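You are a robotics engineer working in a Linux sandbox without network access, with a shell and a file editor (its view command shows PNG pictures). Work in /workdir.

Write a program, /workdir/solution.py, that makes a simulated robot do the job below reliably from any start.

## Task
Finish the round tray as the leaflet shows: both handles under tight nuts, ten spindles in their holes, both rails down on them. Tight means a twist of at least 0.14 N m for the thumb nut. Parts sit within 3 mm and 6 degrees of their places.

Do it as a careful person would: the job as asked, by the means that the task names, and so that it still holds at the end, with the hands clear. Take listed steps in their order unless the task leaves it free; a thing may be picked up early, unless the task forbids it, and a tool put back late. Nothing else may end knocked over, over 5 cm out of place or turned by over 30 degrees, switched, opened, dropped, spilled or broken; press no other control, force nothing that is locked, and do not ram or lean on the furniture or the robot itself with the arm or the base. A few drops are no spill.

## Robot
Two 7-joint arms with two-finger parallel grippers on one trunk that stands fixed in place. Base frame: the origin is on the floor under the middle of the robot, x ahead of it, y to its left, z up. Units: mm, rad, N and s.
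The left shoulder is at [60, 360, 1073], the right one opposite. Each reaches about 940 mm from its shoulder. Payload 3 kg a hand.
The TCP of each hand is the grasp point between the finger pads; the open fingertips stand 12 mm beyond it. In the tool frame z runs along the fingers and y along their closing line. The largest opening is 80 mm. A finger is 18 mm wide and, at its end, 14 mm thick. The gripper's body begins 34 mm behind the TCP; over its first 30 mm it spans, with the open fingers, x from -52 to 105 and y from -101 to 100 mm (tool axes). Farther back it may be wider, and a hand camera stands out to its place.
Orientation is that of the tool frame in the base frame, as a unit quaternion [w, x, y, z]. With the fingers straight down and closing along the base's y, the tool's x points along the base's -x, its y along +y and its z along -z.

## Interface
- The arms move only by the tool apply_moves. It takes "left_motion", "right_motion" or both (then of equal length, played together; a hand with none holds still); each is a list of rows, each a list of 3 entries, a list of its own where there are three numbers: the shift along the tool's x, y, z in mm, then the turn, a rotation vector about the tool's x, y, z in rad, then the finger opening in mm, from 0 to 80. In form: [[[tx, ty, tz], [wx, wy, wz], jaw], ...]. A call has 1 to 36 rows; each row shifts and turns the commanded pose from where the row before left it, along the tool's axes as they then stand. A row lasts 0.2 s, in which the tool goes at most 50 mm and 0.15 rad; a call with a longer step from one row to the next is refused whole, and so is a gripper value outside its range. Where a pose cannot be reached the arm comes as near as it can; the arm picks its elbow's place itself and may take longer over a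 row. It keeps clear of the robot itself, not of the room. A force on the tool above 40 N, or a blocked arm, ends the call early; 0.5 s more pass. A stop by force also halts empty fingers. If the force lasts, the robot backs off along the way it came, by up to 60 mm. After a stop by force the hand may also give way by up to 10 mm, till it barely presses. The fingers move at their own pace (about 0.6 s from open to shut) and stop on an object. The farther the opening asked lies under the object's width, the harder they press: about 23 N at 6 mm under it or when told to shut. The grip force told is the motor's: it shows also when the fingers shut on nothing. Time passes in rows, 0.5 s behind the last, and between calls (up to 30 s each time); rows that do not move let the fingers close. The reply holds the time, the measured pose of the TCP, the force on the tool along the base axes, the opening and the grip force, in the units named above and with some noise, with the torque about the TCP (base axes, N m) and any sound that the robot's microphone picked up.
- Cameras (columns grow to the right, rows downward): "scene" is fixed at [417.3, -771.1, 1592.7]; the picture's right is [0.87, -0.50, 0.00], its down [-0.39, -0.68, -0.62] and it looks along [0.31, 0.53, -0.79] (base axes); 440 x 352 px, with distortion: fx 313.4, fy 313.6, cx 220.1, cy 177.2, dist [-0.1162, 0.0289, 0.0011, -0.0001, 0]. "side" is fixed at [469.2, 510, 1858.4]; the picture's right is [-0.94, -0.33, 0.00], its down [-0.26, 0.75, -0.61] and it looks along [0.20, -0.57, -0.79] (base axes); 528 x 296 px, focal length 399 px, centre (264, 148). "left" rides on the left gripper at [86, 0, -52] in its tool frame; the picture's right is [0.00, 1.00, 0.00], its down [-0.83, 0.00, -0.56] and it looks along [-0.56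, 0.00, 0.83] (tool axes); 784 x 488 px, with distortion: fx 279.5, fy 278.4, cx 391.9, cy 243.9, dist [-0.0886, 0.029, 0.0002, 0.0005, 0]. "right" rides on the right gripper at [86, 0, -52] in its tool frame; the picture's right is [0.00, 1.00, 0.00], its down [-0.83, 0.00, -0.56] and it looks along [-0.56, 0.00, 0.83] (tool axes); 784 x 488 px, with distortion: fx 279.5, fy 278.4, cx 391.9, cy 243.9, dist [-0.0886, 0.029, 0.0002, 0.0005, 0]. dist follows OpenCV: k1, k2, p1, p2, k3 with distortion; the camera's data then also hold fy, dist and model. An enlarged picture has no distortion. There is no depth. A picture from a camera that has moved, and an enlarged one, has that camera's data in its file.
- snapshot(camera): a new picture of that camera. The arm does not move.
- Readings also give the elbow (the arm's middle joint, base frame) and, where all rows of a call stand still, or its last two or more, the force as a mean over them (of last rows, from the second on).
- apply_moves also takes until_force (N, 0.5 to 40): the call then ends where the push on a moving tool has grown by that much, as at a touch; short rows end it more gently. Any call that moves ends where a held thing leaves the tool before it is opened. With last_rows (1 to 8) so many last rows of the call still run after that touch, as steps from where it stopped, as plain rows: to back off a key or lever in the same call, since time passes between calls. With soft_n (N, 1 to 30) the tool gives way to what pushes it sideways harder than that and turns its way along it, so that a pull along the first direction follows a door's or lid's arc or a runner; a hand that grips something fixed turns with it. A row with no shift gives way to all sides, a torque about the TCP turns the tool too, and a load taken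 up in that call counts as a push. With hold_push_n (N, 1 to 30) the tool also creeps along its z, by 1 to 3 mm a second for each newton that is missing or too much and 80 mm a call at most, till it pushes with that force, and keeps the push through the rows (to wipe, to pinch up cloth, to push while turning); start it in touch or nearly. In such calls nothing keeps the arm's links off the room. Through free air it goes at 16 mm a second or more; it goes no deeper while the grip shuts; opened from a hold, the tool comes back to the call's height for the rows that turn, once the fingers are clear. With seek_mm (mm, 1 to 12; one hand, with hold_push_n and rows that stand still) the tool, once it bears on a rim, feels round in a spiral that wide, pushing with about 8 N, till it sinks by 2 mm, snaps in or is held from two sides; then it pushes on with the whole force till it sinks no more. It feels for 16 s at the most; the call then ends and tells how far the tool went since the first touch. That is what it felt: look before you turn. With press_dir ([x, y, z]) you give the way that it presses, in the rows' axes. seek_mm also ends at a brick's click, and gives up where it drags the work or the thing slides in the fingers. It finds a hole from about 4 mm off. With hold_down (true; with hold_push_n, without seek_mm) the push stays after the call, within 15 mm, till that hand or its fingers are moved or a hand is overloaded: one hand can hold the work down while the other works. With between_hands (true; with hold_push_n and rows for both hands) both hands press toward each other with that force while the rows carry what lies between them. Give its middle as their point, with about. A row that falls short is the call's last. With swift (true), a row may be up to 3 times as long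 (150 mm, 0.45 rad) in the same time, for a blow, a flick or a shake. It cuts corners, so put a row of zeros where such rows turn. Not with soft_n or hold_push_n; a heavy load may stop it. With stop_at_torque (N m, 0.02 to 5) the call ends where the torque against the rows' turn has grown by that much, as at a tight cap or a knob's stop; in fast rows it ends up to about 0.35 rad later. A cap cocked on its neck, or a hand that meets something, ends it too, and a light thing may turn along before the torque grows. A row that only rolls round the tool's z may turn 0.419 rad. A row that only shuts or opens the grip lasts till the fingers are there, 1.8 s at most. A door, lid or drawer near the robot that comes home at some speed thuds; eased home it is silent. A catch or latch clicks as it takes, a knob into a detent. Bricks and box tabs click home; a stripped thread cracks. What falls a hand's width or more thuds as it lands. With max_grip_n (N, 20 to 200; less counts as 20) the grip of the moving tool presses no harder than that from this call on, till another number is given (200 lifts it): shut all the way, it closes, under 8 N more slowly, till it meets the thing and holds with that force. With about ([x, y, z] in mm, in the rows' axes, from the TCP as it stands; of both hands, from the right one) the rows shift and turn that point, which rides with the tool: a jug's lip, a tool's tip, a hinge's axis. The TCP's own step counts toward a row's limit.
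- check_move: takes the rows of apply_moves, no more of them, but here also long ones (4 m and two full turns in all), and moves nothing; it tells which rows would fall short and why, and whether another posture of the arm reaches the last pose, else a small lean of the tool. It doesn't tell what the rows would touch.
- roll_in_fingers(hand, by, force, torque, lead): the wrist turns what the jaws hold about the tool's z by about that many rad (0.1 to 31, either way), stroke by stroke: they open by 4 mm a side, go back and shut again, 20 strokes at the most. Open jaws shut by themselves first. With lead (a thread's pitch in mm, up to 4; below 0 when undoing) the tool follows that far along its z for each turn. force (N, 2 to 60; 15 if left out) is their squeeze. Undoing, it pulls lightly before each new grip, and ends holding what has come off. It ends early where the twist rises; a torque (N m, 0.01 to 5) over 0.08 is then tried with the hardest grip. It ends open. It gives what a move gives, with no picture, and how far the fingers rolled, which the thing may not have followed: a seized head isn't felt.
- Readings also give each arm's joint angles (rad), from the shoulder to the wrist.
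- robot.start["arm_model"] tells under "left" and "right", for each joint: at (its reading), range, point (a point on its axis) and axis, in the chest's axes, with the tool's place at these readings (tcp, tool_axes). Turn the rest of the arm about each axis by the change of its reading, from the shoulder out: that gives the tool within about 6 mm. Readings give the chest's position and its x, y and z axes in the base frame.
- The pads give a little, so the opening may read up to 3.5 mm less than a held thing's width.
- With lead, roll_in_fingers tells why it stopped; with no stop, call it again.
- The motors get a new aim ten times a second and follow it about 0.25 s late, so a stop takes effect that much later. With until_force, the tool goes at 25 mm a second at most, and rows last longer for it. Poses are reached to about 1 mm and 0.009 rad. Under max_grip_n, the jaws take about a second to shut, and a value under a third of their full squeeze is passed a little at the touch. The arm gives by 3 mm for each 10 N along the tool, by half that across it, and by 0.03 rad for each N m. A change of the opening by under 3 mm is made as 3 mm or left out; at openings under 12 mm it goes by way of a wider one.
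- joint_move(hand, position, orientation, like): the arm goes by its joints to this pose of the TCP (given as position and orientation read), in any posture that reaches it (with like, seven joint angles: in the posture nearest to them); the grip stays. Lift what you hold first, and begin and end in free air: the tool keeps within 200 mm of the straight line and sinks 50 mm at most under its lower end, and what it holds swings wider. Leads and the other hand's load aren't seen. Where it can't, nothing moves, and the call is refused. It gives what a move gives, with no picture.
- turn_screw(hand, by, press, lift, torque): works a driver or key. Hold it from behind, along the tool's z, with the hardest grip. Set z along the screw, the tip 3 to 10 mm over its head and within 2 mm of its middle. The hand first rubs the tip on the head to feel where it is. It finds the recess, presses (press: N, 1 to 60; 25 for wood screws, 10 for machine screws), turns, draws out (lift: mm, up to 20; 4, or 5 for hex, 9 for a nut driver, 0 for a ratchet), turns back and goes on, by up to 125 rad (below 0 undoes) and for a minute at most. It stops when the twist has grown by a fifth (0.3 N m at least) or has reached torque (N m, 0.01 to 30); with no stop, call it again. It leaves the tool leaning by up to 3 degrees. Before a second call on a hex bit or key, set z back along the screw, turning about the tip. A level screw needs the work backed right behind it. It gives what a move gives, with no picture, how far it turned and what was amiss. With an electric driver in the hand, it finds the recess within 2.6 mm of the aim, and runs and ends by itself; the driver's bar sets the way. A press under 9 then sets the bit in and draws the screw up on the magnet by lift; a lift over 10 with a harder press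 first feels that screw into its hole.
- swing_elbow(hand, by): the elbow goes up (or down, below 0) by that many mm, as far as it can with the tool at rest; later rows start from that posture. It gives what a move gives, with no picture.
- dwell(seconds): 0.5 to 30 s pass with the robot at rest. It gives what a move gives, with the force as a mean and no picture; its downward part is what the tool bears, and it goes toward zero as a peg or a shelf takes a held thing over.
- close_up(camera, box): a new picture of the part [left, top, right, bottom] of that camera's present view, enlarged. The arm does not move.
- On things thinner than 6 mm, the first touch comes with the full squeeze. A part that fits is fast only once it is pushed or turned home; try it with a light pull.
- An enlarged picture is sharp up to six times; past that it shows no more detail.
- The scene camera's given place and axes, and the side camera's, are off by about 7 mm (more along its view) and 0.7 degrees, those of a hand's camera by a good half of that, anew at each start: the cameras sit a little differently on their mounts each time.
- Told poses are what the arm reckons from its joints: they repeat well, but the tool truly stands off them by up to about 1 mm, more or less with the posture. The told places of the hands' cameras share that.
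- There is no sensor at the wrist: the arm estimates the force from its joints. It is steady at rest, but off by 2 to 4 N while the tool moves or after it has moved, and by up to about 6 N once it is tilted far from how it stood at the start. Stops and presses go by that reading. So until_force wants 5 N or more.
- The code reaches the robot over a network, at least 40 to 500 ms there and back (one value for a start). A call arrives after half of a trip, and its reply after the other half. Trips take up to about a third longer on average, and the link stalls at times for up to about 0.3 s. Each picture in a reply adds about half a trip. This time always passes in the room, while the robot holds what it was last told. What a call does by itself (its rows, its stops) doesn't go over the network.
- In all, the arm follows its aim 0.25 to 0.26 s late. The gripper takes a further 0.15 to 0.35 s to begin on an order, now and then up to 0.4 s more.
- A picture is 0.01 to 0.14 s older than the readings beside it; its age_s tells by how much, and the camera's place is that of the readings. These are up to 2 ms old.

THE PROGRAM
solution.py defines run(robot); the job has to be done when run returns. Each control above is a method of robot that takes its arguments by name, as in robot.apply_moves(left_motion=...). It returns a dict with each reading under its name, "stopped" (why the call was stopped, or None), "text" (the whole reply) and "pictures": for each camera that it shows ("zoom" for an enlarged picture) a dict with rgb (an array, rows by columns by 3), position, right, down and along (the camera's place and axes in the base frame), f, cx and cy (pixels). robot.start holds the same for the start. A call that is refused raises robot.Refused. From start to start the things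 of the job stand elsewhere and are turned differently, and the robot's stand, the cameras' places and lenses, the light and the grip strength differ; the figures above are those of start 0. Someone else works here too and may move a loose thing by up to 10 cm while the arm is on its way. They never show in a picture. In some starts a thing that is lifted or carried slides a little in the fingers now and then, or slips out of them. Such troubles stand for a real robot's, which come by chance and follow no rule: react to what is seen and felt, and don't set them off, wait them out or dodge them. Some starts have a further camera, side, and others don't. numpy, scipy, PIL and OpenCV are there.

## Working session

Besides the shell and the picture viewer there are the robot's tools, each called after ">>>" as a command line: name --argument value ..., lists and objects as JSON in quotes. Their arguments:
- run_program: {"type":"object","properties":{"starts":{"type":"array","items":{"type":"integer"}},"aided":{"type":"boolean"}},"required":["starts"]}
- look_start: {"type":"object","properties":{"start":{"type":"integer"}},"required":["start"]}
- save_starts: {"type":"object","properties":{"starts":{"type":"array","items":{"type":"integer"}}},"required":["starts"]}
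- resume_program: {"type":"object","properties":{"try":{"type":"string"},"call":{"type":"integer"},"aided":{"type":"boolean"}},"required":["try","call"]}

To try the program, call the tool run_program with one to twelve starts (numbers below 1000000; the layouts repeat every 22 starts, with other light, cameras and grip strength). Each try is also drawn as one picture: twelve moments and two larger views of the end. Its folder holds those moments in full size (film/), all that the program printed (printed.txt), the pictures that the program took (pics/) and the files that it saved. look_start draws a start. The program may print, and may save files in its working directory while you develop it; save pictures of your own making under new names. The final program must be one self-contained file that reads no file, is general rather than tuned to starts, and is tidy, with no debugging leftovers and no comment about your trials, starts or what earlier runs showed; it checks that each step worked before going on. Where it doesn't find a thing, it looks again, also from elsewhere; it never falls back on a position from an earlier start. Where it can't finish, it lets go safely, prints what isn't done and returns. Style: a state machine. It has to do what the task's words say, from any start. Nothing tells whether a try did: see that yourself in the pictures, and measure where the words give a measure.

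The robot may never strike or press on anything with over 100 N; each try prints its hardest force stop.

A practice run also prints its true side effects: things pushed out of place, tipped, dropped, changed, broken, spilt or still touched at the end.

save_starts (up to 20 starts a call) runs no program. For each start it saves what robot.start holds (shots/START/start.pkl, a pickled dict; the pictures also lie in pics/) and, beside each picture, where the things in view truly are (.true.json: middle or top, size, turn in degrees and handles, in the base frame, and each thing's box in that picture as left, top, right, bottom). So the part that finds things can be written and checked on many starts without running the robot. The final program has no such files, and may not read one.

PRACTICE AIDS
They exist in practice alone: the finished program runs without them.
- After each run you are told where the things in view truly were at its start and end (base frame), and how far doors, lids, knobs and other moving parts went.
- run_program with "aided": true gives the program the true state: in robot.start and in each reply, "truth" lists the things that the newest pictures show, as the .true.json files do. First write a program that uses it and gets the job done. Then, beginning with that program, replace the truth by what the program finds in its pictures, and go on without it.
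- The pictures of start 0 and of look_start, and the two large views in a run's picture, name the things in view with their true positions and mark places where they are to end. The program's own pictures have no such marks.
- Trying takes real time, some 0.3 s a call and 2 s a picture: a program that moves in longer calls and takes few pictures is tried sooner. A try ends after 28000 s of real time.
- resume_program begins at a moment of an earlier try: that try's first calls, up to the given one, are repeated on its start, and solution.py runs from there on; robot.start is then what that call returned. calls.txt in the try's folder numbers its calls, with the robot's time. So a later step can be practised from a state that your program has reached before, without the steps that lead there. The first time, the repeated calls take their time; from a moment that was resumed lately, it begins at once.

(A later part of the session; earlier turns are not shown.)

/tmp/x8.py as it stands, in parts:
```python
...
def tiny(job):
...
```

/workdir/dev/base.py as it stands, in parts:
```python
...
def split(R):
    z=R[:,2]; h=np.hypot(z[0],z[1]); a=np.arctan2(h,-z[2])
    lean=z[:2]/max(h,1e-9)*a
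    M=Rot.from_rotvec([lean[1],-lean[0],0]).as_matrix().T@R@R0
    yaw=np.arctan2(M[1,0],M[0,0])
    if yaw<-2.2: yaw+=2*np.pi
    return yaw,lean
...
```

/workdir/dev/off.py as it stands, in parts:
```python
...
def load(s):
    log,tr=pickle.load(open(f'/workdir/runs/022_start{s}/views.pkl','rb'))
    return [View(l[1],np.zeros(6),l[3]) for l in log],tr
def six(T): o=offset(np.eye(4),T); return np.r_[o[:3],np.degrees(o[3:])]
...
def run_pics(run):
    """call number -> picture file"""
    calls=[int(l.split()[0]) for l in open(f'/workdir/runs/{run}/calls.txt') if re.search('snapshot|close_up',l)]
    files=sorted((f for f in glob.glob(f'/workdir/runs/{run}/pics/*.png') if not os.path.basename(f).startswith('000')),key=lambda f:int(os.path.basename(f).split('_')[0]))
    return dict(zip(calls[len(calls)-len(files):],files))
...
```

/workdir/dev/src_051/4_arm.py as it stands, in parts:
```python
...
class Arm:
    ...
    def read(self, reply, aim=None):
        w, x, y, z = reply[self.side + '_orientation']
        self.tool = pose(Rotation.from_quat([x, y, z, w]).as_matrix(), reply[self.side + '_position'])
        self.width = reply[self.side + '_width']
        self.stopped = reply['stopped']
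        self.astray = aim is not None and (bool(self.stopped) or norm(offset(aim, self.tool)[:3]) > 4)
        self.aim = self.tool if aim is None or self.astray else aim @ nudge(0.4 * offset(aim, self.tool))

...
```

```bash
cd /workdir && for r in 035 036 038 039 040 041 043 044 045 046 047 049; do d=$(ls -d runs/${r}_* | head -1); echo "=== $r: $(ls -d runs/${r}_* | sed 's/.*start//' | tr '\n' ' ')"; awk '/say\(traceback.format_exc/{f=1;next} f' $d/solution.py | grep -v '^RESUME' | cut -c1-200 | head -3; done
```

```text
=== 035: 29 31 32 33 35 36 
TOTAL = [0]; rng = np.random.default_rng(int(abs(time.time()*1000)) % 100000); _out = open('cyc.txt', 'w')
def HOOK(job, state):
    if state is State.CHOOSE and not job.seats[0].done:
=== 036: 29 31 33 36 
TOTAL = [0]; rng = np.random.default_rng(int(abs(time.time()*1000)) % 100000); _out = open('cyc.txt', 'w')
def press(job, way, g):
    arm = job.arm; zs = []
=== 038: 29 30 31 32 33 34 37 38 42 44 
_out = open('cyc.txt', 'w'); PH = dict(p=0); DROPS = []
def out(*a): print(*a, file=_out, flush=True)
def probe(job, rng):
=== 039: 29 30 31 32 33 34 37 42 
_out = open('cyc.txt', 'w'); PH = dict(p=0); DROPS = []
def out(*a): print(*a, file=_out, flush=True)
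def cycles(job, rng):
=== 040: 29 30 31 32 33 34 37 42 
_out = open('cyc.txt', 'w'); PH = dict(p=0); DROPS = []
def out(*a): print(*a, file=_out, flush=True)
def cycles(job, rng):
=== 041: 29 30 31 32 
PH = dict(rng=None, todo=None, skip=set())
def truth_line(job):
    out = []
=== 043: 29 31 32 33 36 47 48 52 
REC = []
def cycles(job):
    arm = job.arm; last = {}; rd = arm.read; rng = np.random.default_rng(int(abs(job.mount[0]) * 1e6) + 7)
=== 044: 48 
REC = []; rng = np.random.default_rng(int(time.time() * 1000) % 1000003)
def tiny(job):
    r = job.robot; out = []; job.travel(job.seat_pose())
=== 045: 29 31 32 33 36 47 48 52 
REC = []; rng = np.random.default_rng(int(time.time() * 1000) % 1000003)
def cycles(job):
    arm = job.arm; last = {}; rd = arm.read
=== 046: 36 
_review = Job.review
def review(self, views):
    _review(self, views)
=== 047: 47 
_review = Job.review
def review(self, views):
    _review(self, views)
=== 049: 36 
def HOOK(job, state):
    if state is State.RUN_DOWN:
        job.seat.done = True
```

```bash
cd /workdir && for r in 043_start29 045_start29 044_start48; do echo "=== $r"; awk '/say\(traceback.format_exc/{f=1;next} f' runs/$r/solution.py | grep -v '^RESUME' | cut -c1-260; done; for d in runs/043_* runs/045_* runs/044_*; do echo "$d: $(cat $d/printed.txt | cut -c1-700)"; done
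```

```text
=== 043_start29
REC = []
def cycles(job):
    arm = job.arm; last = {}; rd = arm.read; rng = np.random.default_rng(int(abs(job.mount[0]) * 1e6) + 7)
    def read(reply, aim=None): last.update(h='heard' in reply['text'], f=np.array(reply['right_ft_force']), t=np.array(reply['right_ft_torque']), want=aim); rd(reply, aim)
    arm.read = read; job.seat.filled = False
    def note(): return dict(tool=arm.tool.copy(), w=arm.width, stop=arm.stopped, **last)
    def state():
        v = [job.look()]; job.seat.filled = True; there = job.follow_tray(v); job.seat.filled = False
        sh, T = job.refit(v, RAIL, job.tray @ job.seat.place, (1, 1, 2, .04, .04, .01))
        return sh > .68 and norm((T - job.tray @ job.seat.place)[:3, 3]) < 2.6, T, sh
    good, T, sh = state(); say('FIRST', good, sh)
    later = [(-1.6, -0.4)] * 30 + [(0.3, 1.1)] * 30
    spans = [(-0.4, 0.3)] * 36 + (later if rng.random() < 0.5 else later[::-1])
    for n, span in enumerate(spans if good else []):
        base = job.tray @ job.seat.place @ job.plan.grip.tool; r = dict(n=n, base=base, tray=job.tray, grip=job.plan.grip.tool); REC.append(r)
        arm.move(base, step=1, rest=2, jaw=26); r['a'] = note()
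        arm.set_jaw(0); r['g'] = note(); g = arm.tool.copy()
        bad = 'regrip' if not job.holding() or arm.stopped or last['h'] or r['a']['h'] or r['a']['stop'] else ''
        if not bad:
            h = r['h'] = rng.uniform(*span); side = nudge([rng.normal(0, .25), rng.normal(0, .35), 0, 0, 0, rng.normal(0, .003)]); o = offset(base, g)
            at = base @ nudge(o * (1, 0, 1, 1, 1, 0)) @ side
            arm.move(raised(at, 2.2), step=1.2, rest=1); r['u'] = note()
            arm.move(raised(at, h), step=0.6, rest=2); r['d'] = note()
            bad = 'held' if not job.holding() or arm.stopped or last['h'] or r['u']['h'] or abs(arm.width - r['g']['w']) > 0.25 else ''
        if not bad:
            if h < -0.4: arm.move(arm.tool, rest=1); r['x'] = note()
            arm.set_jaw(26); r['o'] = note()
            bad = 'open' if last['h'] or arm.stopped else ''
        if not bad and n % 6 == 5:
            good, T, sh = state(); r['T'] = T; bad = '' if good else 'seen'
        r['bad'] = bad; pickle.dump(REC, open('rec.pkl', 'wb'))
        if bad: say('BAD', n, bad); job.look(); break
def HOOK(job, state):
    if state is State.CHOOSE and not job.seats[0].done:
        for s in job.seats[:12]: s.done = True
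    if state is State.CHECK and job.seat.kind is RAIL: cycles(job); return None
    if _n['calls'] > 330: return None
    return state
=== 045_start29
REC = []; rng = np.random.default_rng(int(time.time() * 1000) % 1000003)
def cycles(job):
    arm = job.arm; last = {}; rd = arm.read
    def read(reply, aim=None): last.update(h='heard' in reply['text'], f=np.array(reply['right_ft_force']), t=np.array(reply['right_ft_torque']), want=aim); rd(reply, aim)
    arm.read = read; job.seat.filled = False
    def note(): return dict(tool=arm.tool.copy(), w=arm.width, stop=arm.stopped, call=_n['calls'], **last)
    def state():
        v = [job.look()]; job.seat.filled = True; there = job.follow_tray(v); job.seat.filled = False
        sh, T = job.refit(v, RAIL, job.tray @ job.seat.place, (1, 1, 2, .04, .04, .01)); o = offset(job.tray @ job.seat.place, T)
        return sh > .68 and norm(o[:3]) < 2.4 and norm(o[3:5]) < 0.04, T, sh
    good, T, sh = state(); say('FIRST', good, sh); rel = arm.tool.copy(); base = job.tray @ job.seat.place @ job.plan.grip.tool; w0 = arm.width; w0 = None
    for n in range(NMAX - len(REC) if good else 0):
        r = dict(n=n, base=base); REC.append(r); goal = base.copy(); goal[:2, 3] = base[:2, 3] + np.clip((rel - base)[:2, 3], -.5, .5)
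        for k in range(3):
            arm.move(raised(goal, 0 if k == 0 else 1.5), goal, step=1.5, rest=2, jaw=26)
            if abs(offset(goal, arm.tool)[1]) < 0.35 and abs(offset(goal, arm.tool)[5]) < .006: break
        r['a'] = note(); arm.set_jaw(0); r['g'] = note(); g = arm.tool.copy(); w0 = w0 or arm.width
        bad = 'regrip' if not job.holding() or arm.stopped or last['h'] or r['a']['h'] or r['a']['stop'] else ''
        if not bad and abs(arm.width - w0) > 0.25:
            arm.set_jaw(26); good, T, sh = state(); r['T'] = T; r['bad'] = 'odd' if good else 'hung'; pickle.dump(REC, open('rec.pkl', 'wb'))
            if good: continue
            say('BAD', n, 'hung'); break
        if not bad:
            h = r['h'] = rng.uniform(*SPAN); at = base @ nudge(offset(base, g) * (1, 0, 1, 1, 1, 0))
            arm.move(raised(at, h + 1.5), raised(at, h), step=1.0, rest=2); r['d'] = note()
            bad = 'held' if not job.holding() or arm.stopped or last['h'] else ''
        if not bad:
            rel = arm.tool.copy(); arm.set_jaw(26); r['o'] = note()
            bad = 'open' if last['h'] or arm.stopped else ''
        if not bad and (n % 5 == 4 or abs((arm.tool - rel)[2, 3]) > .25):
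            good, T, sh = state(); r['T'] = T; bad = '' if good else 'seen'
        r['bad'] = bad; pickle.dump(REC, open('rec.pkl', 'wb'))
        if bad: say('BAD', n, bad); job.look(); break
    del arm.read; arm.set_jaw(32)
SPAN, NMAX = (0.5, 2.8), 90
_review = Job.review
def review(self, views):
    _review(self, views)
    for s in self.seats[:12]: s.done = True
Job.review = review
_missing = Job.missing
Job.missing = lambda self, kind: _missing(self, kind) if kind in (SPINDLE, RAIL) or self.seat is None else 0
def HOOK(job, state):
    if state is State.CHOOSE and not job.seats[0].done:
        for s in job.seats[:12]: s.done = True
    if state is State.CHECK and job.seat.kind is RAIL:
        cycles(job)
        if len(REC) >= NMAX: return None
    if _n['calls'] > 1100 or state is State.INSPECT or job.searches > 2: return None
    return state
=== 044_start48
REC = []; rng = np.random.default_rng(int(time.time() * 1000) % 1000003)
def tiny(job):
    r = job.robot; out = []; job.travel(job.seat_pose())
    def go(z, n=1, rest=2, **k):
        rep = r.apply_moves(right_motion=[[[0, 0, z], [0, 0, 0], 0.0]] * n + [[[0, 0, 0], [0, 0, 0], 0.0]] * rest, **k); job.arm.read(rep)
        out.append((z, n, rest, k, job.arm.tool.copy(), np.array(rep['right_ft_force']), np.array(rep['right_ft_torque'])))
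    for z, n, rest in [(0.1, 1, 2), (0.2, 1, 2), (0.4, 1, 2), (0.1, 3, 2), (0.2, 1, 0)]:
        go(-6, 1, 2); go(1.0, 3, 2)
        for _ in range(12): go(z, n, rest)
    pickle.dump(out, open('tiny.pkl', 'wb'))
def cycles(job):
    arm = job.arm; last = {}; rd = arm.read
    def read(reply, aim=None): last.update(h='heard' in reply['text'], f=np.array(reply['right_ft_force']), t=np.array(reply['right_ft_torque']), want=aim); rd(reply, aim)
    arm.read = read; job.seat.filled = False
    def note(): return dict(tool=arm.tool.copy(), w=arm.width, stop=arm.stopped, **last)
    def state():
        v = [job.look()]; job.seat.filled = True; there = job.follow_tray(v); job.seat.filled = False
        sh, T = job.refit(v, RAIL, job.tray @ job.seat.place, (1, 1, 2, .04, .04, .01))
        return sh > .68 and norm((T - job.tray @ job.seat.place)[:3, 3]) < 2.6, T, sh
    good, T, sh = state(); say('FIRST', good, sh); rel = arm.tool.copy(); base = job.tray @ job.seat.place @ job.plan.grip.tool; w0 = None
    for n in range(NMAX if good else 0):
        r = dict(n=n, base=base); REC.append(r); goal = base.copy(); goal[:2, 3] = base[:2, 3] + np.clip((rel - base)[:2, 3], -.5, .5)
        for k in range(6):
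            arm.move(goal, step=1, rest=2, jaw=26)
            if abs(offset(goal, arm.tool)[1]) < 0.25 and abs(offset(goal, arm.tool)[5]) < .005: break
        r['a'] = note(); arm.set_jaw(0); r['g'] = note(); g = arm.tool.copy(); w0 = w0 or arm.width
        bad = 'regrip' if not job.holding() or arm.stopped or last['h'] or r['a']['h'] or r['a']['stop'] else ''
        if not bad:
            h = r['h'] = rng.uniform(*SPAN); at = base @ nudge(offset(base, g) * (1, 0, 1, 1, 1, 0))
            arm.move(raised(at, h), step=0.8, rest=2); r['d'] = note()
            bad = 'held' if not job.holding() or arm.stopped or last['h'] else ''
        if not bad:
            rel = arm.tool.copy(); arm.set_jaw(26); r['o'] = note()
            bad = 'open' if last['h'] or arm.stopped else ''
        if not bad and (n % 8 == 7 or abs((arm.tool - rel)[2, 3]) > .25):
            good, T, sh = state(); r['T'] = T; bad = '' if good else 'seen'
        r['bad'] = bad; pickle.dump(REC, open('rec.pkl', 'wb'))
        if bad: say('BAD', n, bad); job.look(); break
SPAN, NMAX, TINY = (0.7, 3.0), 80, [True]
def HOOK(job, state):
    if state is State.PLACE and TINY.pop() if TINY else False: tiny(job)
    if state is State.CHECK and job.seat.kind is RAIL: cycles(job); return None
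    if state not in (State.PLACE, State.CHECK): return None
    return state
runs/043_start29: 
runs/043_start31: 
runs/043_start32: 
runs/043_start33: 
runs/043_start36: 
runs/043_start47: 
runs/043_start48: 
runs/043_start52: 
runs/045_start29: 
runs/045_start31: Not done: near spindle 2, near spindle 5, near rail.
runs/045_start32: 
runs/045_start33: Not done: near rail.
runs/045_start36: Not done: near rail.
runs/045_start47: Not done: near rail.
runs/045_start48: Not done: near spindle 2, near spindle 4, near spindle 5, near rail.
runs/045_start52: Not done: near rail.
runs/044_start48: 
```

```bash
cd /workdir && for r in 035_start29 036_start29 040_start29; do echo "=== $r"; awk '/say\(traceback.format_exc/{f=1;next} f' runs/$r/solution.py | grep -v '^RESUME' | cut -c1-220; done; for d in runs/035_* runs/036_* runs/039_* runs/040_*; do echo "$d: $(cat $d/printed.txt | cut -c1-300)"; done
```

```text
=== 035_start29
TOTAL = [0]; rng = np.random.default_rng(int(abs(time.time()*1000)) % 100000); _out = open('cyc.txt', 'w')
def HOOK(job, state):
    if state is State.CHOOSE and not job.seats[0].done:
        for s in job.seats[:12]: s.done = True
    if state is State.CHECK:
        arm = job.arm; r = job.robot; base = arm.tool.copy(); last = {}
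        rd = arm.read
        def read(reply, aim=None): last['t'] = reply['text']; last['f'] = np.array(reply['right_ft_force']); rd(reply, aim)
        arm.read = read; ok = True
        for n in range(40):
            if TOTAL[0] >= 110: return None
            TOTAL[0] += 1
            arm.move(base, rest=1, jaw=28); arm.set_jaw(0); g = arm.tool.copy()
            if not job.holding(): print('LOST', n, file=_out, flush=True); ok = False; arm.set_jaw(28); break
            want = np.r_[rng.uniform(-.7, .7), rng.uniform(-.5, .5), -rng.uniform(-.6, 2.2)]
            arm.move(g @ nudge([0, 0, -3, 0, 0, 0]), g @ nudge([*want, 0, 0, 0]), step=1.2, rest=3); h = arm.tool.copy(); f = last['f']
            arm.set_jaw(28); thud = 'thud' in last['t']
            print(n, *offset(g, h)[:3].round(2), *offset(base, h)[:2].round(2), *(h[:3, :3].T @ (f - last['f'])).round(1), int(thud), file=_out, flush=True)
            if thud: ok = False; break
        del arm.read
        arm.move(raised(arm.aim, 20), step=5)
        job.seat.filled = ok; job.seat.done = True
        if all(s.done for s in job.seats[12:17]):
            for s in job.seats[12:17]: s.done = s.filled
        return State.CHOOSE
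    return state
=== 036_start29
TOTAL = [0]; rng = np.random.default_rng(int(abs(time.time()*1000)) % 100000); _out = open('cyc.txt', 'w')
def press(job, way, g):
    arm = job.arm; zs = []
    for _ in range(4):
        before = arm.tool[2, 3]
        if way == 0: ok = arm.move(raised(arm.aim, -1.2), step=0.4, rest=1, until_force=5) and before - arm.tool[2, 3] > 0.4
        else: ok = arm.move(raised(arm.aim, -3.6), step=0.4, until_force=5)
        zs.append(round(arm.tool[2, 3] - g, 1))
        if not ok: break
    return zs, bool(arm.stopped)
_ins = Job.insert
def _insert(self):
    ok = _ins(self)
    if ok: print('first', *press(self, 1, self.seat_pose()[2, 3]), file=_out, flush=True)
    return ok
Job.insert = _insert
def HOOK(job, state):
    if state is State.CHOOSE and not job.seats[0].done:
        for s in job.seats[:12]: s.done = True
    if state is State.CHECK:
        arm = job.arm; r = job.robot; base = arm.tool.copy(); last = {}
        rd = arm.read
        def read(reply, aim=None): last['t'] = reply['text']; last['f'] = np.array(reply['right_ft_force']); rd(reply, aim)
        arm.read = read
        for n in range(14):
            if TOTAL[0] >= 42: return None
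            TOTAL[0] += 1
            arm.move(base, rest=1, jaw=28); arm.set_jaw(0); g = arm.tool.copy()
            if not job.holding(): print('LOST', n, file=_out, flush=True); return None
            want = np.r_[rng.uniform(-.5, .5), rng.uniform(-.4, .4), -rng.uniform(0, 1.6)]
            arm.move(g @ nudge([0, 0, -4, 0, 0, 0]), g @ nudge([*want, 0, 0, 0]), step=1.2, rest=2); z0 = arm.tool[2, 3] - g[2, 3]; f0 = last['f'][2]
            zs, st = press(job, n % 2, g[2, 3]); f1 = last['f'][2]
            arm.move(arm.tool, rest=1); z2 = arm.tool[2, 3] - g[2, 3]; f2 = last['f'][2]
            arm.set_jaw(28); thud = 'thud' in last['t']
            print('AB'[n % 2], '%.1f' % z0, zs, 'S' if st else '-', 'z %.1f %.1f' % (z2, arm.tool[2, 3] - g[2, 3]), 'f', f0, f1, f2, last['f'][2], 'THUD' if thud else '', file=_out, flush=True)
            if thud: return None
        del arm.read
    return state
=== 040_start29
_out = open('cyc.txt', 'w'); PH = dict(p=0); DROPS = []
def out(*a): print(*a, file=_out, flush=True)
def cycles(job, rng):
    arm = job.arm; last = {}; rd = arm.read
    def read(reply, aim=None): last['t'] = last.get('t', '') + ('H' if 'heard' in reply['text'] else ''); last['f'] = np.array(reply['right_ft_force']); rd(reply, aim)
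    arm.read = read; job.seat.filled = False
    def state():
        v = [job.look()]; t0 = job.tray; there = job.follow_tray(v); sh, T = job.refit(v, RAIL, job.tray @ job.seat.place, (1, 1, 2, .04, .04, .01))
        return there and sh > .7 and norm((T - job.tray @ job.seat.place)[:3, 3]) < 2.2 and norm((t0 - job.tray)[:2, 3]) < 1.5, T
    good, T = state(); out('first', good)
    for n in range(26 if good else 0):
        goal = flat(*T[:3, 3], heading(T)) @ job.twist @ job.grip; last['t'] = ''
        arm.move(goal, step=1, rest=2, jaw=26); arm.set_jaw(0, max_grip_n=20); job.hold = inv(job.grip)
        if not job.holding() or arm.stopped or last['t']: out('REGRIP', arm.stopped, last['t']); break
        gap = rng.choice([0.5, 1.2, 3.0])
        arm.move(raised(goal, 22), step=3, rest=2, max_grip_n=200)
        v = job.look_at_hold()
        if not (job.follow_hold(v, RAIL.held) and job.follow_tray(v, 2.0)): out('UNSEEN', last['t']); break
        z0 = job.seat_pose()[2, 3]
        ok = arm.move(job.seat_pose(14), step=4, rest=2) and arm.move(job.seat_pose(max(2, gap)), step=1.2, until_force=5); z1 = arm.tool[2, 3] - z0
        if ok: arm.move(job.seat_pose(gap), step=0.6, rest=1, until_force=5)
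        job.follow_hold(job.look_at_hold(), RAIL.held); z2 = (arm.tool - job.seat_pose())[2, 3]; c = last['t']
        if z2 > gap + 1.5 and job.holding(): out('CAUGHT %.1f' % z2); arm.move(raised(arm.tool, 8), step=2); job.insert(); z2 = (arm.tool - job.seat_pose())[2, 3]; gap = 0.9
        job.let_go(); good, T = state()
        out('G', gap, '%.1f %.1f' % (z1, z2), repr((c, last['t'])), 'ok' if good else 'BAD')
        if not good: break
    del arm.read; job.hold = None; arm.move(raised(arm.tool, 40), step=5, jaw=32, max_grip_n=200); job.seat.filled = True
_place = Job.place
def place(self):
    if self.seat.name.startswith(('near sp', 'near rail')): return _place(self)
    rng = PH['rng']; arm = self.arm; mv = arm.move; calls = []
    arm.move = lambda goal, **k: (calls.append((goal, k)), True)[1]
    self.travel(self.seat_pose()); del arm.move
    up, over = calls[0][0], calls[-1][0]; f = rng.uniform(-0.4, 1.1); jaw = self.part.kind.jaw + 10
    if f < 0: mv(raised(arm.aim, (up - arm.aim)[2, 3] * (1 + 1.5 * f)), step=18); at = arm.tool[:3, 3]; arm.set_jaw(jaw)
    else:
        mv(up, step=18); a, b = (np.hstack([T[:3, 3], *yaw_and_lean(T)]) for T in (arm.aim, over)); p = a + min(f, 1) * 0.7 * (b - a)
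        mv(tool_at(p[:3], p[3], p[4:])); at = arm.tool[:3, 3]; mv(over, jaw=jaw, rest=2)
    self.hold = None; c0 = _n['calls']; self.look_round(at)
    DROPS.append((self.seat.name, f, at, c0, _n['truth'])); pickle.dump(DROPS, open('drops.pkl', 'wb'))
    self.seat.done = True
    return State.CHOOSE
Job.place = place
Job.tray_shift = lambda self: None
def HOOK(job, state):
    if state is State.CHOOSE and PH['p'] == 0:
        PH['p'] = 1; PH['rng'] = np.random.default_rng(int(abs(job.mount[0]) * 1e6))
        job.seats = [job.seats[k] for k in (12, 13, 14, 15, 16, 17, 0, 1, 11, 6, 7, 8, 9, 10, 2, 3, 4, 5)]
        for s in job.seats[6:]:
            if s.place[0, 3] > 0: s.place[0, 3] -= 70
    if state is State.CHECK and job.seat.kind is RAIL:
        cycles(job, PH['rng']); job.seat.done = True
        return State.CHOOSE
    if state is State.CHOOSE and job.seat is not None and job.seat.tries > 1 and not job.seat.name.startswith('near sp'): job.seat.done = True
    if state is State.CHOOSE and job.searches > 0: job.seat.done = True; job.searches = 0
    if state is State.INSPECT: return None
    return state
runs/035_start29: Not done: near spindle 5, near rail.
runs/035_start31: Not done: near spindle 2, near spindle 3, near spindle 4, near spindle 5, near rail.
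runs/035_start32: Not done: near spindle 4, near spindle 5, near rail.
runs/035_start33: Not done: near spindle 1, near spindle 2, near spindle 3, near spindle 4, near spindle 5, near rail.
runs/035_start35: Not done: near spindle 4, near spindle 5, near rail.
runs/035_start36: Not done: near spindle 1, near spindle 2, near spindle 3, near spindle 4, near spindle 5, near rail.
runs/036_start29: 
runs/036_start31: 
runs/036_start33: 
runs/036_start36: 
runs/039_start29: ~~~~~~~~~~~~^^
  File "solution.py", line 1004, in note_boards
    self.holder = np.vstack([board_under(spindles, (25, 30), self.table + HOLDER),
                             ~~~~~~~~~~~^^^^^^^^^^^^^^^^^^^^^^^^^^^^^^^^^^^^^^^^^
  File "solution.py", line 477, in board_under
    middle, size, degrees = cv2.minAreaRect(np.float32(points)[:, :2])
                            ~~~~~~~~~~~~~~~^^^^^^^^^^^^^^^^^^^^^^^^^^^
cv2.error: OpenCV(4.12.0) /io/opencv/modules/imgproc/src/convhull.cpp:143: error: (-215:Assertion failed) total >= 0 && (depth == CV_32F || depth == CV_32S) in function 'convexHull'
runs/039_start30: ~~~~~~~~~~~~^^
  File "solution.py", line 1004, in note_boards
    self.holder = np.vstack([board_under(spindles, (25, 30), self.table + HOLDER),
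                             ~~~~~~~~~~~^^^^^^^^^^^^^^^^^^^^^^^^^^^^^^^^^^^^^^^^^
  File "solution.py", line 477, in board_under
    middle, size, degrees = cv2.minAreaRect(np.float32(points)[:, :2])
                            ~~~~~~~~~~~~~~~^^^^^^^^^^^^^^^^^^^^^^^^^^^
cv2.error: OpenCV(4.12.0) /io/opencv/modules/imgproc/src/convhull.cpp:143: error: (-215:Assertion failed) total >= 0 && (depth == CV_32F || depth == CV_32S) in function 'convexHull'
runs/039_start31: ~~~~~~~~~~~~^^
  File "solution.py", line 1004, in note_boards
    self.holder = np.vstack([board_under(spindles, (25, 30), self.table + HOLDER),
                             ~~~~~~~~~~~^^^^^^^^^^^^^^^^^^^^^^^^^^^^^^^^^^^^^^^^^
  File "solution.py", line 477, in board_under
    middle, size, degrees = cv2.minAreaRect(np.float32(points)[:, :2])
                            ~~~~~~~~~~~~~~~^^^^^^^^^^^^^^^^^^^^^^^^^^^
cv2.error: OpenCV(4.12.0) /io/opencv/modules/imgproc/src/convhull.cpp:143: error: (-215:Assertion failed) total >= 0 && (depth == CV_32F || depth == CV_32S) in function 'convexHull'
runs/039_start32: ~~~~~~~~~~~~^^
  File "solution.py", line 1004, in note_boards
    self.holder = np.vstack([board_under(spindles, (25, 30), self.table + HOLDER),
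                             ~~~~~~~~~~~^^^^^^^^^^^^^^^^^^^^^^^^^^^^^^^^^^^^^^^^^
  File "solution.py", line 477, in board_under
    middle, size, degrees = cv2.minAreaRect(np.float32(points)[:, :2])
                            ~~~~~~~~~~~~~~~^^^^^^^^^^^^^^^^^^^^^^^^^^^
cv2.error: OpenCV(4.12.0) /io/opencv/modules/imgproc/src/convhull.cpp:143: error: (-215:Assertion failed) total >= 0 && (depth == CV_32F || depth == CV_32S) in function 'convexHull'
runs/039_start33: ~~~~~~~~~~~~^^
  File "solution.py", line 1004, in note_boards
    self.holder = np.vstack([board_under(spindles, (25, 30), self.table + HOLDER),
                             ~~~~~~~~~~~^^^^^^^^^^^^^^^^^^^^^^^^^^^^^^^^^^^^^^^^^
  File "solution.py", line 477, in board_under
    middle, size, degrees = cv2.minAreaRect(np.float32(points)[:, :2])
                            ~~~~~~~~~~~~~~~^^^^^^^^^^^^^^^^^^^^^^^^^^^
cv2.error: OpenCV(4.12.0) /io/opencv/modules/imgproc/src/convhull.cpp:143: error: (-215:Assertion failed) total >= 0 && (depth == CV_32F || depth == CV_32S) in function 'convexHull'
runs/039_start34: ~~~~~~~~~~~~^^
  File "solution.py", line 1004, in note_boards
    self.holder = np.vstack([board_under(spindles, (25, 30), self.table + HOLDER),
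                             ~~~~~~~~~~~^^^^^^^^^^^^^^^^^^^^^^^^^^^^^^^^^^^^^^^^^
  File "solution.py", line 477, in board_under
    middle, size, degrees = cv2.minAreaRect(np.float32(points)[:, :2])
                            ~~~~~~~~~~~~~~~^^^^^^^^^^^^^^^^^^^^^^^^^^^
cv2.error: OpenCV(4.12.0) /io/opencv/modules/imgproc/src/convhull.cpp:143: error: (-215:Assertion failed) total >= 0 && (depth == CV_32F || depth == CV_32S) in function 'convexHull'
runs/039_start37: ~~~~~~~~~~~~^^
  File "solution.py", line 1004, in note_boards
    self.holder = np.vstack([board_under(spindles, (25, 30), self.table + HOLDER),
                             ~~~~~~~~~~~^^^^^^^^^^^^^^^^^^^^^^^^^^^^^^^^^^^^^^^^^
  File "solution.py", line 477, in board_under
    middle, size, degrees = cv2.minAreaRect(np.float32(points)[:, :2])
                            ~~~~~~~~~~~~~~~^^^^^^^^^^^^^^^^^^^^^^^^^^^
cv2.error: OpenCV(4.12.0) /io/opencv/modules/imgproc/src/convhull.cpp:143: error: (-215:Assertion failed) total >= 0 && (depth == CV_32F || depth == CV_32S) in function 'convexHull'
runs/039_start42: ~~~~~~~~~~~~^^
  File "solution.py", line 1004, in note_boards
    self.holder = np.vstack([board_under(spindles, (25, 30), self.table + HOLDER),
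                             ~~~~~~~~~~~^^^^^^^^^^^^^^^^^^^^^^^^^^^^^^^^^^^^^^^^^
  File "solution.py", line 477, in board_under
    middle, size, degrees = cv2.minAreaRect(np.float32(points)[:, :2])
                            ~~~~~~~~~~~~~~~^^^^^^^^^^^^^^^^^^^^^^^^^^^
cv2.error: OpenCV(4.12.0) /io/opencv/modules/imgproc/src/convhull.cpp:143: error: (-215:Assertion failed) total >= 0 && (depth == CV_32F || depth == CV_32S) in function 'convexHull'
runs/040_start29: 
runs/040_start30: 
runs/040_start31: 
runs/040_start32: 
runs/040_start33: 
runs/040_start34: 
runs/040_start37: 
runs/040_start42: 
```

```bash
cd /workdir && cat > /tmp/rec.py <<'E'
exec(open('/workdir/dev/off.py').read())
rows=[]
for f in sorted(glob.glob('/workdir/runs/04[345]_*/rec.pkl')):
    R=pickle.load(open(f,'rb')); run=f.split('/')[-2]
    print(run,len(R),[(i,r.get('bad'),round(r.get('h',9),2)) for i,r in enumerate(R) if r.get('bad') not in ('',None,'odd')])
    for r in R:
        if 'd' in r: rows.append((run,r['h'],(r['d']['tool']-r['g']['tool'])[2,3],(r['d']['tool']-r['base'])[2,3],r.get('bad')))
import collections
for col,name in ((1,'h'),(2,'d-g')):
    print(name)
    for lo,hi in zip([-3,-.4,0,.3,.6,1,1.5,2],[-.4,0,.3,.6,1,1.5,2,4]):
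        s=[r for r in rows if lo<=r[col]<hi]; print('  ',lo,hi,len(s),collections.Counter(r[4] for r in s if r[4]))
E
python3 /tmp/rec.py; cat runs/040_*/cyc.txt | awk '/^G/{n[$2]++; if($NF=="BAD")b[$2]++} !/^G/{o[$1" "$2]++} END{for(k in n)print k,n[k],b[k]; for(k in o)print k,o[k]}'; cat runs/039_*/cyc.txt | cut -d' ' -f1,2,NF 2>/dev/null | head -0; cat runs/039_*/cyc.txt | awk '{print $1,$2,$NF}' | sort | uniq -c;  cat runs/038_*/cyc.txt | head -20
```

```text
043_start29 5 [(4, 'held', -0.3)]
043_start31 6 [(5, 'held', -0.35)]
043_start32 4 [(3, 'open', 0.05)]
043_start33 4 [(3, 'regrip', 9)]
043_start47 2 [(1, 'held', -0.39)]
043_start48 1 [(0, 'held', -0.16)]
043_start52 8 [(7, 'held', -0.25)]
044_start48 32 [(31, 'seen', 0.88)]
045_start29 3 [(2, 'hung', 9)]
045_start31 2 [(1, 'open', 0.72)]
045_start32 4 [(3, 'hung', 9)]
045_start33 8 [(6, 'regrip', 9), (7, 'open', 1.68)]
045_start36 3 [(2, 'regrip', 9)]
045_start47 2 [(1, 'hung', 9)]
045_start48 1 [(0, 'held', 1.01)]
045_start52 37 [(9, 'seen', 2.48), (34, 'hung', 9), (36, 'hung', 9)]
h
   -3 -0.4 0 Counter()
   -0.4 0 17 Counter({'held': 5})
   0 0.3 12 Counter({'open': 1})
   0.3 0.6 3 Counter()
   0.6 1 16 Counter({'seen': 1, 'open': 1})
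   1 1.5 17 Counter({'held': 1})
   1.5 2 17 Counter({'open': 1})
   2 4 31 Counter({'seen': 1})
d-g
   -3 -0.4 2 Counter({'held': 1})
   -0.4 0 9 Counter({'held': 4})
   0 0.3 12 Counter()
   0.3 0.6 7 Counter({'open': 1})
   0.6 1 21 Counter({'seen': 1, 'open': 1})
   1 1.5 17 Counter()
   1.5 2 17 Counter({'open': 1})
   2 4 28 Counter({'held': 1, 'seen': 1})
first False 8
P CAUGHT 5.4
P 5.4 5.4 in row 10 (right hand) 20.0 ('', '', '') ok
G 2.1 0.9  20.3 ('', '', '') ok
UNSEEN 
P 2.2 -0.0 in row 12 (right hand) 20.0 ('', '', '') ok
G 1.9 0.8  20.2 ('', '', '') ok
P 2.5 -2.6 in row 17 (right hand) 20.0 ('', '', '') ok
P 2.3 0.2 in row 7 (right hand): 19.9 ('', '', '') ok
G 2.0 0.7  20.0 ('', '', '') ok
P 2.4 -0.3 in row 9 (right hand): 19.9 ('', '', '') ok
P 2.0 -0.1 in row 12 (right hand) 19.9 ('', '', '') ok
P 1.9 -0.2 in row 12 (right hand) 20.1 ('', '', '') BAD
G 1.8 0.7  20.2 ('', '', '') ok
G 1.9 0.9  19.9 ('', '', '') ok
P 2.5 0.1 in row 9 (right hand): 19.9 ('', '', '') ok
G 2.2 0.9  19.9 ('', '', '') ok
G 2.7 0.4  20.2 ('', '', '') ok
P 1.5 -0.3 in row 8 (right hand): 20.2 ('', '', '') ok
UNSEEN 
P 2.3 0.2 in row 10 (right hand) 20.0 ('', '', '') ok
```

```bash
cd /workdir && python3 - <<'E'
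import glob,numpy as np
rows=[]
for f in sorted(glob.glob('runs/035_*/cyc.txt')):
    L=[l.split() for l in open(f)]
    for i,l in enumerate(L):
        if l[0]=='LOST': continue
        bad=l[-1]=='1' or (i+1<len(L) and L[i+1][0]=='LOST')
        rows.append([float(x) for x in l[:9]]+[bad])
        if bad: print(f[5:16],l)
R=np.array(rows); h=-R[:,3]
for lo,hi in zip([-1,-.3,0,.3,.6,1,1.4,1.8],[-.3,0,.3,.6,1,1.4,1.8,3]):
    s=(h>=lo)&(h<hi); print(lo,hi,s.sum(),int(R[s,-1].sum()))
E
for f in runs/036_*/cyc.txt; do echo $f $(wc -l < $f); tail -2 $f; done; echo; for f in runs/038_*/cyc.txt runs/039_*/cyc.txt; do echo $f $(grep -c '^G' $f) $(grep -c '^P' $f) "$(grep -E 'BAD|REGRIP|first' $f | cut -c1-70| tr '\n' '|')"; done
```

```text
035_start29 ['5', '-0.09', '0.21', '-1.4', '0.09', '0.14', '0.0', '0.0', '0.1', '0']
035_start29 ['4', '-0.71', '0.11', '-0.83', '-1.06', '-0.39', '0.8', '0.1', '-0.1', '0']
035_start29 ['2', '-0.19', '0.22', '-1.79', '0.12', '-0.32', '0.0', '0.0', '0.0', '0']
035_start29 ['1', '-0.08', '0.11', '-1.0', '-0.25', '-0.31', '0.0', '-0.2', '-0.0', '1']
035_start29 ['6', '-0.28', '0.23', '-1.0', '0.26', '0.47', '0.0', '0.0', '0.1', '0']
035_start29 ['6', '0.12', '-0.07', '-1.1', '0.33', '-0.15', '0.0', '-0.1', '-0.0', '0']
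035_start29 ['3', '0.4', '0.57', '-2.1', '0.1', '0.53', '-0.1', '-0.1', '0.1', '0']
035_start29 ['6', '-0.41', '-0.13', '-1.3', '-0.26', '-0.51', '-0.1', '-0.1', '0.0', '0']
035_start31 ['5', '0.01', '0.16', '-1.92', '-0.23', '-0.03', '-4.5', '0.5', '0.7', '0']
035_start32 ['4', '0.11', '0.15', '-1.31', '0.2', '-0.45', '-0.1', '-0.0', '0.0', '0']
035_start32 ['1', '-0.61', '0.29', '-1.31', '-0.18', '0.42', '-0.0', '-0.1', '0.2', '0']
035_start32 ['1', '-0.1', '-0.09', '-2.12', '-0.02', '0.32', '-1.8', '0.1', '0.4', '0']
035_start33 ['11', '0.24', '-0.36', '-1.21', '0.36', '0.08', '0.3', '1.7', '-1.0', '1']
035_start33 ['0', '-0.76', '-0.01', '-1.96', '-0.72', '-0.01', '0.1', '0.0', '-0.1', '0']
035_start33 ['5', '-0.18', '0.1', '-0.88', '-0.36', '-0.23', '-0.1', '-0.0', '0.1', '0']
035_start33 ['7', '0.65', '0.14', '-1.29', '0.38', '-0.03', '-0.2', '-0.1', '0.2', '1']
035_start33 ['13', '0.23', '0.48', '-1.6', '0.53', '0.36', '-3.0', '0.1', '-0.0', '0']
035_start33 ['9', '0.17', '0.56', '-2.6', '0.3', '0.39', '-4.2', '-2.7', '-2.3', '0']
035_start33 ['9', '-0.53', '-0.41', '-1.5', '-0.47', '-0.71', '3.2', '0.0', '-2.2', '0']
035_start33 ['12', '0.26', '-0.43', '-0.8', '0.78', '-0.2', '0.0', '0.0', '0.0', '1']
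035_start33 ['8', '0.01', '-0.1', '-1.2', '0.46', '0.27', '-0.0', '0.1', '-0.1', '1']
035_start33 ['0', '0.34', '0.59', '-1.95', '0.36', '0.49', '1.1', '-0.1', '0.4', '1']
035_start35 ['3', '0.11', '0.01', '-1.6', '0.51', '0.1', '-0.6', '-0.9', '0.6', '0']
035_start35 ['6', '0.59', '-0.23', '-2.66', '0.39', '0.09', '2.0', '-0.1', '0.6', '1']
035_start35 ['6', '0.21', '-0.23', '-1.84', '-0.03', '-0.78', '-2.9', '1.4', '-0.7', '0']
035_start35 ['1', '-0.36', '1.13', '-1.85', '-0.31', '1.05', '0.7', '-1.2', '-1.6', '1']
035_start35 ['4', '0.02', '0.2', '-1.6', '0.42', '0.27', '-0.1', '0.0', '-0.1', '0']
035_start35 ['0', '0.62', '0.12', '-0.46', '0.62', '0.12', '-0.4', '-0.9', '-0.4', '0']
035_start35 ['6', '0.44', '-0.27', '-1.39', '0.62', '-0.14', '-1.0', '0.5', '0.3', '0']
035_start35 ['6', '0.12', '-0.07', '-2.0', '0.03', '-0.64', '-0.1', '-0.1', '0.5', '1']
035_start36 ['11', '0.37', '-0.26', '-1.54', '0.26', '-0.39', '-0.9', '-0.2', '-0.0', '1']
035_start36 ['18', '-0.56', '0.65', '-1.72', '-1.2', '0.7', '-0.7', '0.7', '-0.8', '0']
035_start36 ['0', '-0.61', '0.11', '-0.94', '-0.71', '0.21', '1.7', '0.0', '-0.5', '1']
035_start36 ['2', '-0.09', '0.1', '-1.4', '0.3', '-0.1', '0.0', '0.0', '0.0', '1']
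035_start36 ['11', '-0.2', '0.19', '-1.7', '-0.19', '0.29', '0.1', '-0.0', '-0.0', '1']
035_start36 ['12', '0.15', '0.32', '-1.7', '0.42', '0.99', '0.1', '-0.1', '-0.1', '0']
035_start36 ['13', '0.11', '0.42', '-1.0', '0.04', '0.31', '0.2', '-0.3', '0.0', '0']
035_start36 ['2', '0.21', '-0.58', '-1.6', '0.06', '-0.3', '0.9', '2.6', '0.4', '0']
035_start36 ['0', '-0.2', '-0.03', '-2.3', '-0.22', '0.06', '0.0', '0.0', '0.1', '0']
035_start36 ['3', '-0.47', '0.16', '-1.69', '-0.74', '0.38', '-0.0', '0.1', '0.1', '0']
-1 -0.3 1 0
-0.3 0 23 0
0 0.3 52 0
0.3 0.6 30 1
0.6 1 32 4
1 1.4 44 11
1.4 1.8 48 13
1.8 3 32 11
runs/036_start29/cyc.txt 3
A 1.6 [np.float64(0.4), np.float64(-0.1), np.float64(-0.1)] - z -0.1 -0.5 f 0.4 5.8 4.2 2.3 
LOST 1
runs/036_start31/cyc.txt 46
B 0.5 [np.float64(0.1)] S z 0.1 0.1 f -0.7 -0.3 -0.2 0.0 
first [np.float64(-0.3)] True
runs/036_start33/cyc.txt 46
B 1.4 [np.float64(0.2)] S z 0.2 0.2 f 0.9 1.7 1.6 1.6 
first [np.float64(0.3)] True
runs/036_start36/cyc.txt 46
B 0.8 [np.float64(0.2)] S z 0.2 0.2 f -0.1 -0.1 0.1 0.0 
first [np.float64(0.6)] True

runs/038_start29/cyc.txt 1 2 
runs/038_start30/cyc.txt 0 0 
runs/038_start31/cyc.txt 2 6 P 1.9 -0.2 in row 12 (right hand) 20.1 ('', '', '') BAD|
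runs/038_start32/cyc.txt 4 2 
runs/038_start33/cyc.txt 1 6 
runs/038_start34/cyc.txt 0 3 P 2.3 2.2 in row 4 (right hand): 6.8 ('', 'H', 'HH') BAD|
runs/038_start37/cyc.txt 4 5 
runs/038_start38/cyc.txt 1 7 P 11.0 11.0 in row 6 (right hand): 20.1 ('', '', '') BAD|
runs/038_start42/cyc.txt 0 0 
runs/038_start44/cyc.txt 6 6 
runs/039_start29/cyc.txt 0 0 
runs/039_start30/cyc.txt 0 0 
runs/039_start31/cyc.txt 0 0 
runs/039_start32/cyc.txt 0 0 
runs/039_start33/cyc.txt 0 0 
runs/039_start34/cyc.txt 0 0 
runs/039_start37/cyc.txt 0 0 
runs/039_start42/cyc.txt 0 0 
```

```bash
cd /workdir && cat > /tmp/rec2.py <<'E'
exec(open('/workdir/dev/off.py').read())
ims=[]
for f in sorted(glob.glob('/workdir/runs/043_*/rec.pkl')):
    R=pickle.load(open(f,'rb')); run=f.split('/')[-2]; r=R[-1]
    print(run,r['bad'],round(r.get('h',9),2))
    for k in 'agudxo':
        if k in r: print('    ',k,six(inv(r['base'])@r[k]['tool']),'w',r[k]['w'],'f',r[k]['f'],'t',r[k]['t'],'heard' if r[k]['h'] else '',(r[k]['stop'] or '')[:50])
    P=run_pics(run); ims.append(cv2.resize(cv2.imread(P[max(P)]),(392,244),interpolation=cv2.INTER_AREA))
while len(ims)%4: ims.append(0*ims[0])
cv2.imwrite('/tmp/a.png',np.vstack([np.hstack(ims[i:i+4]) for i in range(0,len(ims),4)]))
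T=pickle.load(open('/workdir/runs/044_start48/tiny.pkl','rb'))
for i in range(0,len(T),14):
    b=T[i+1][4]; print(T[i+2][:3],'dz',np.array([(t[4]-b)[2,3] for t in T[i+2:i+14]]).round(1),'fz',np.array([t[5][2] for t in T[i+1:i+14]]))
E
python3 /tmp/rec2.py
```

```text
043_start29 held -0.3
     a [ 0.1  -0.44  0.09 -0.08  0.08  0.34] w 26.1 f [-0.9  1.2  1.4] t [-0.09 -0.09 -0.04]  
     g [ 0.01 -0.34  0.19 -0.16  0.    0.34] w 20.0 f [-1.2  1.1  1.3] t [-0.07 -0.09 -0.03]  
     u [ 0.45  0.64 -2.11 -0.08  0.08 -0.15] w 20.0 f [-0.8  0.6  0.4] t [-0.15  0.04 -0.12]  
     d [-0.29 -0.23  0.59 -0.08  0.08 -0.15] w 20.3 f [-0.7  0.6  0.7] t [ 0.04  0.04 -0.01]  Traceback (most recent call last):
  File "/tmp/rec2.py", line 8, in <module>
    P=run_pics(run); ims.append(cv2.resize(cv2.imread(P[max(P)]),(392,244),interpolation=cv2.INTER_AREA))
                                                        ~~~^^^
ValueError: max() iterable argument is empty
```

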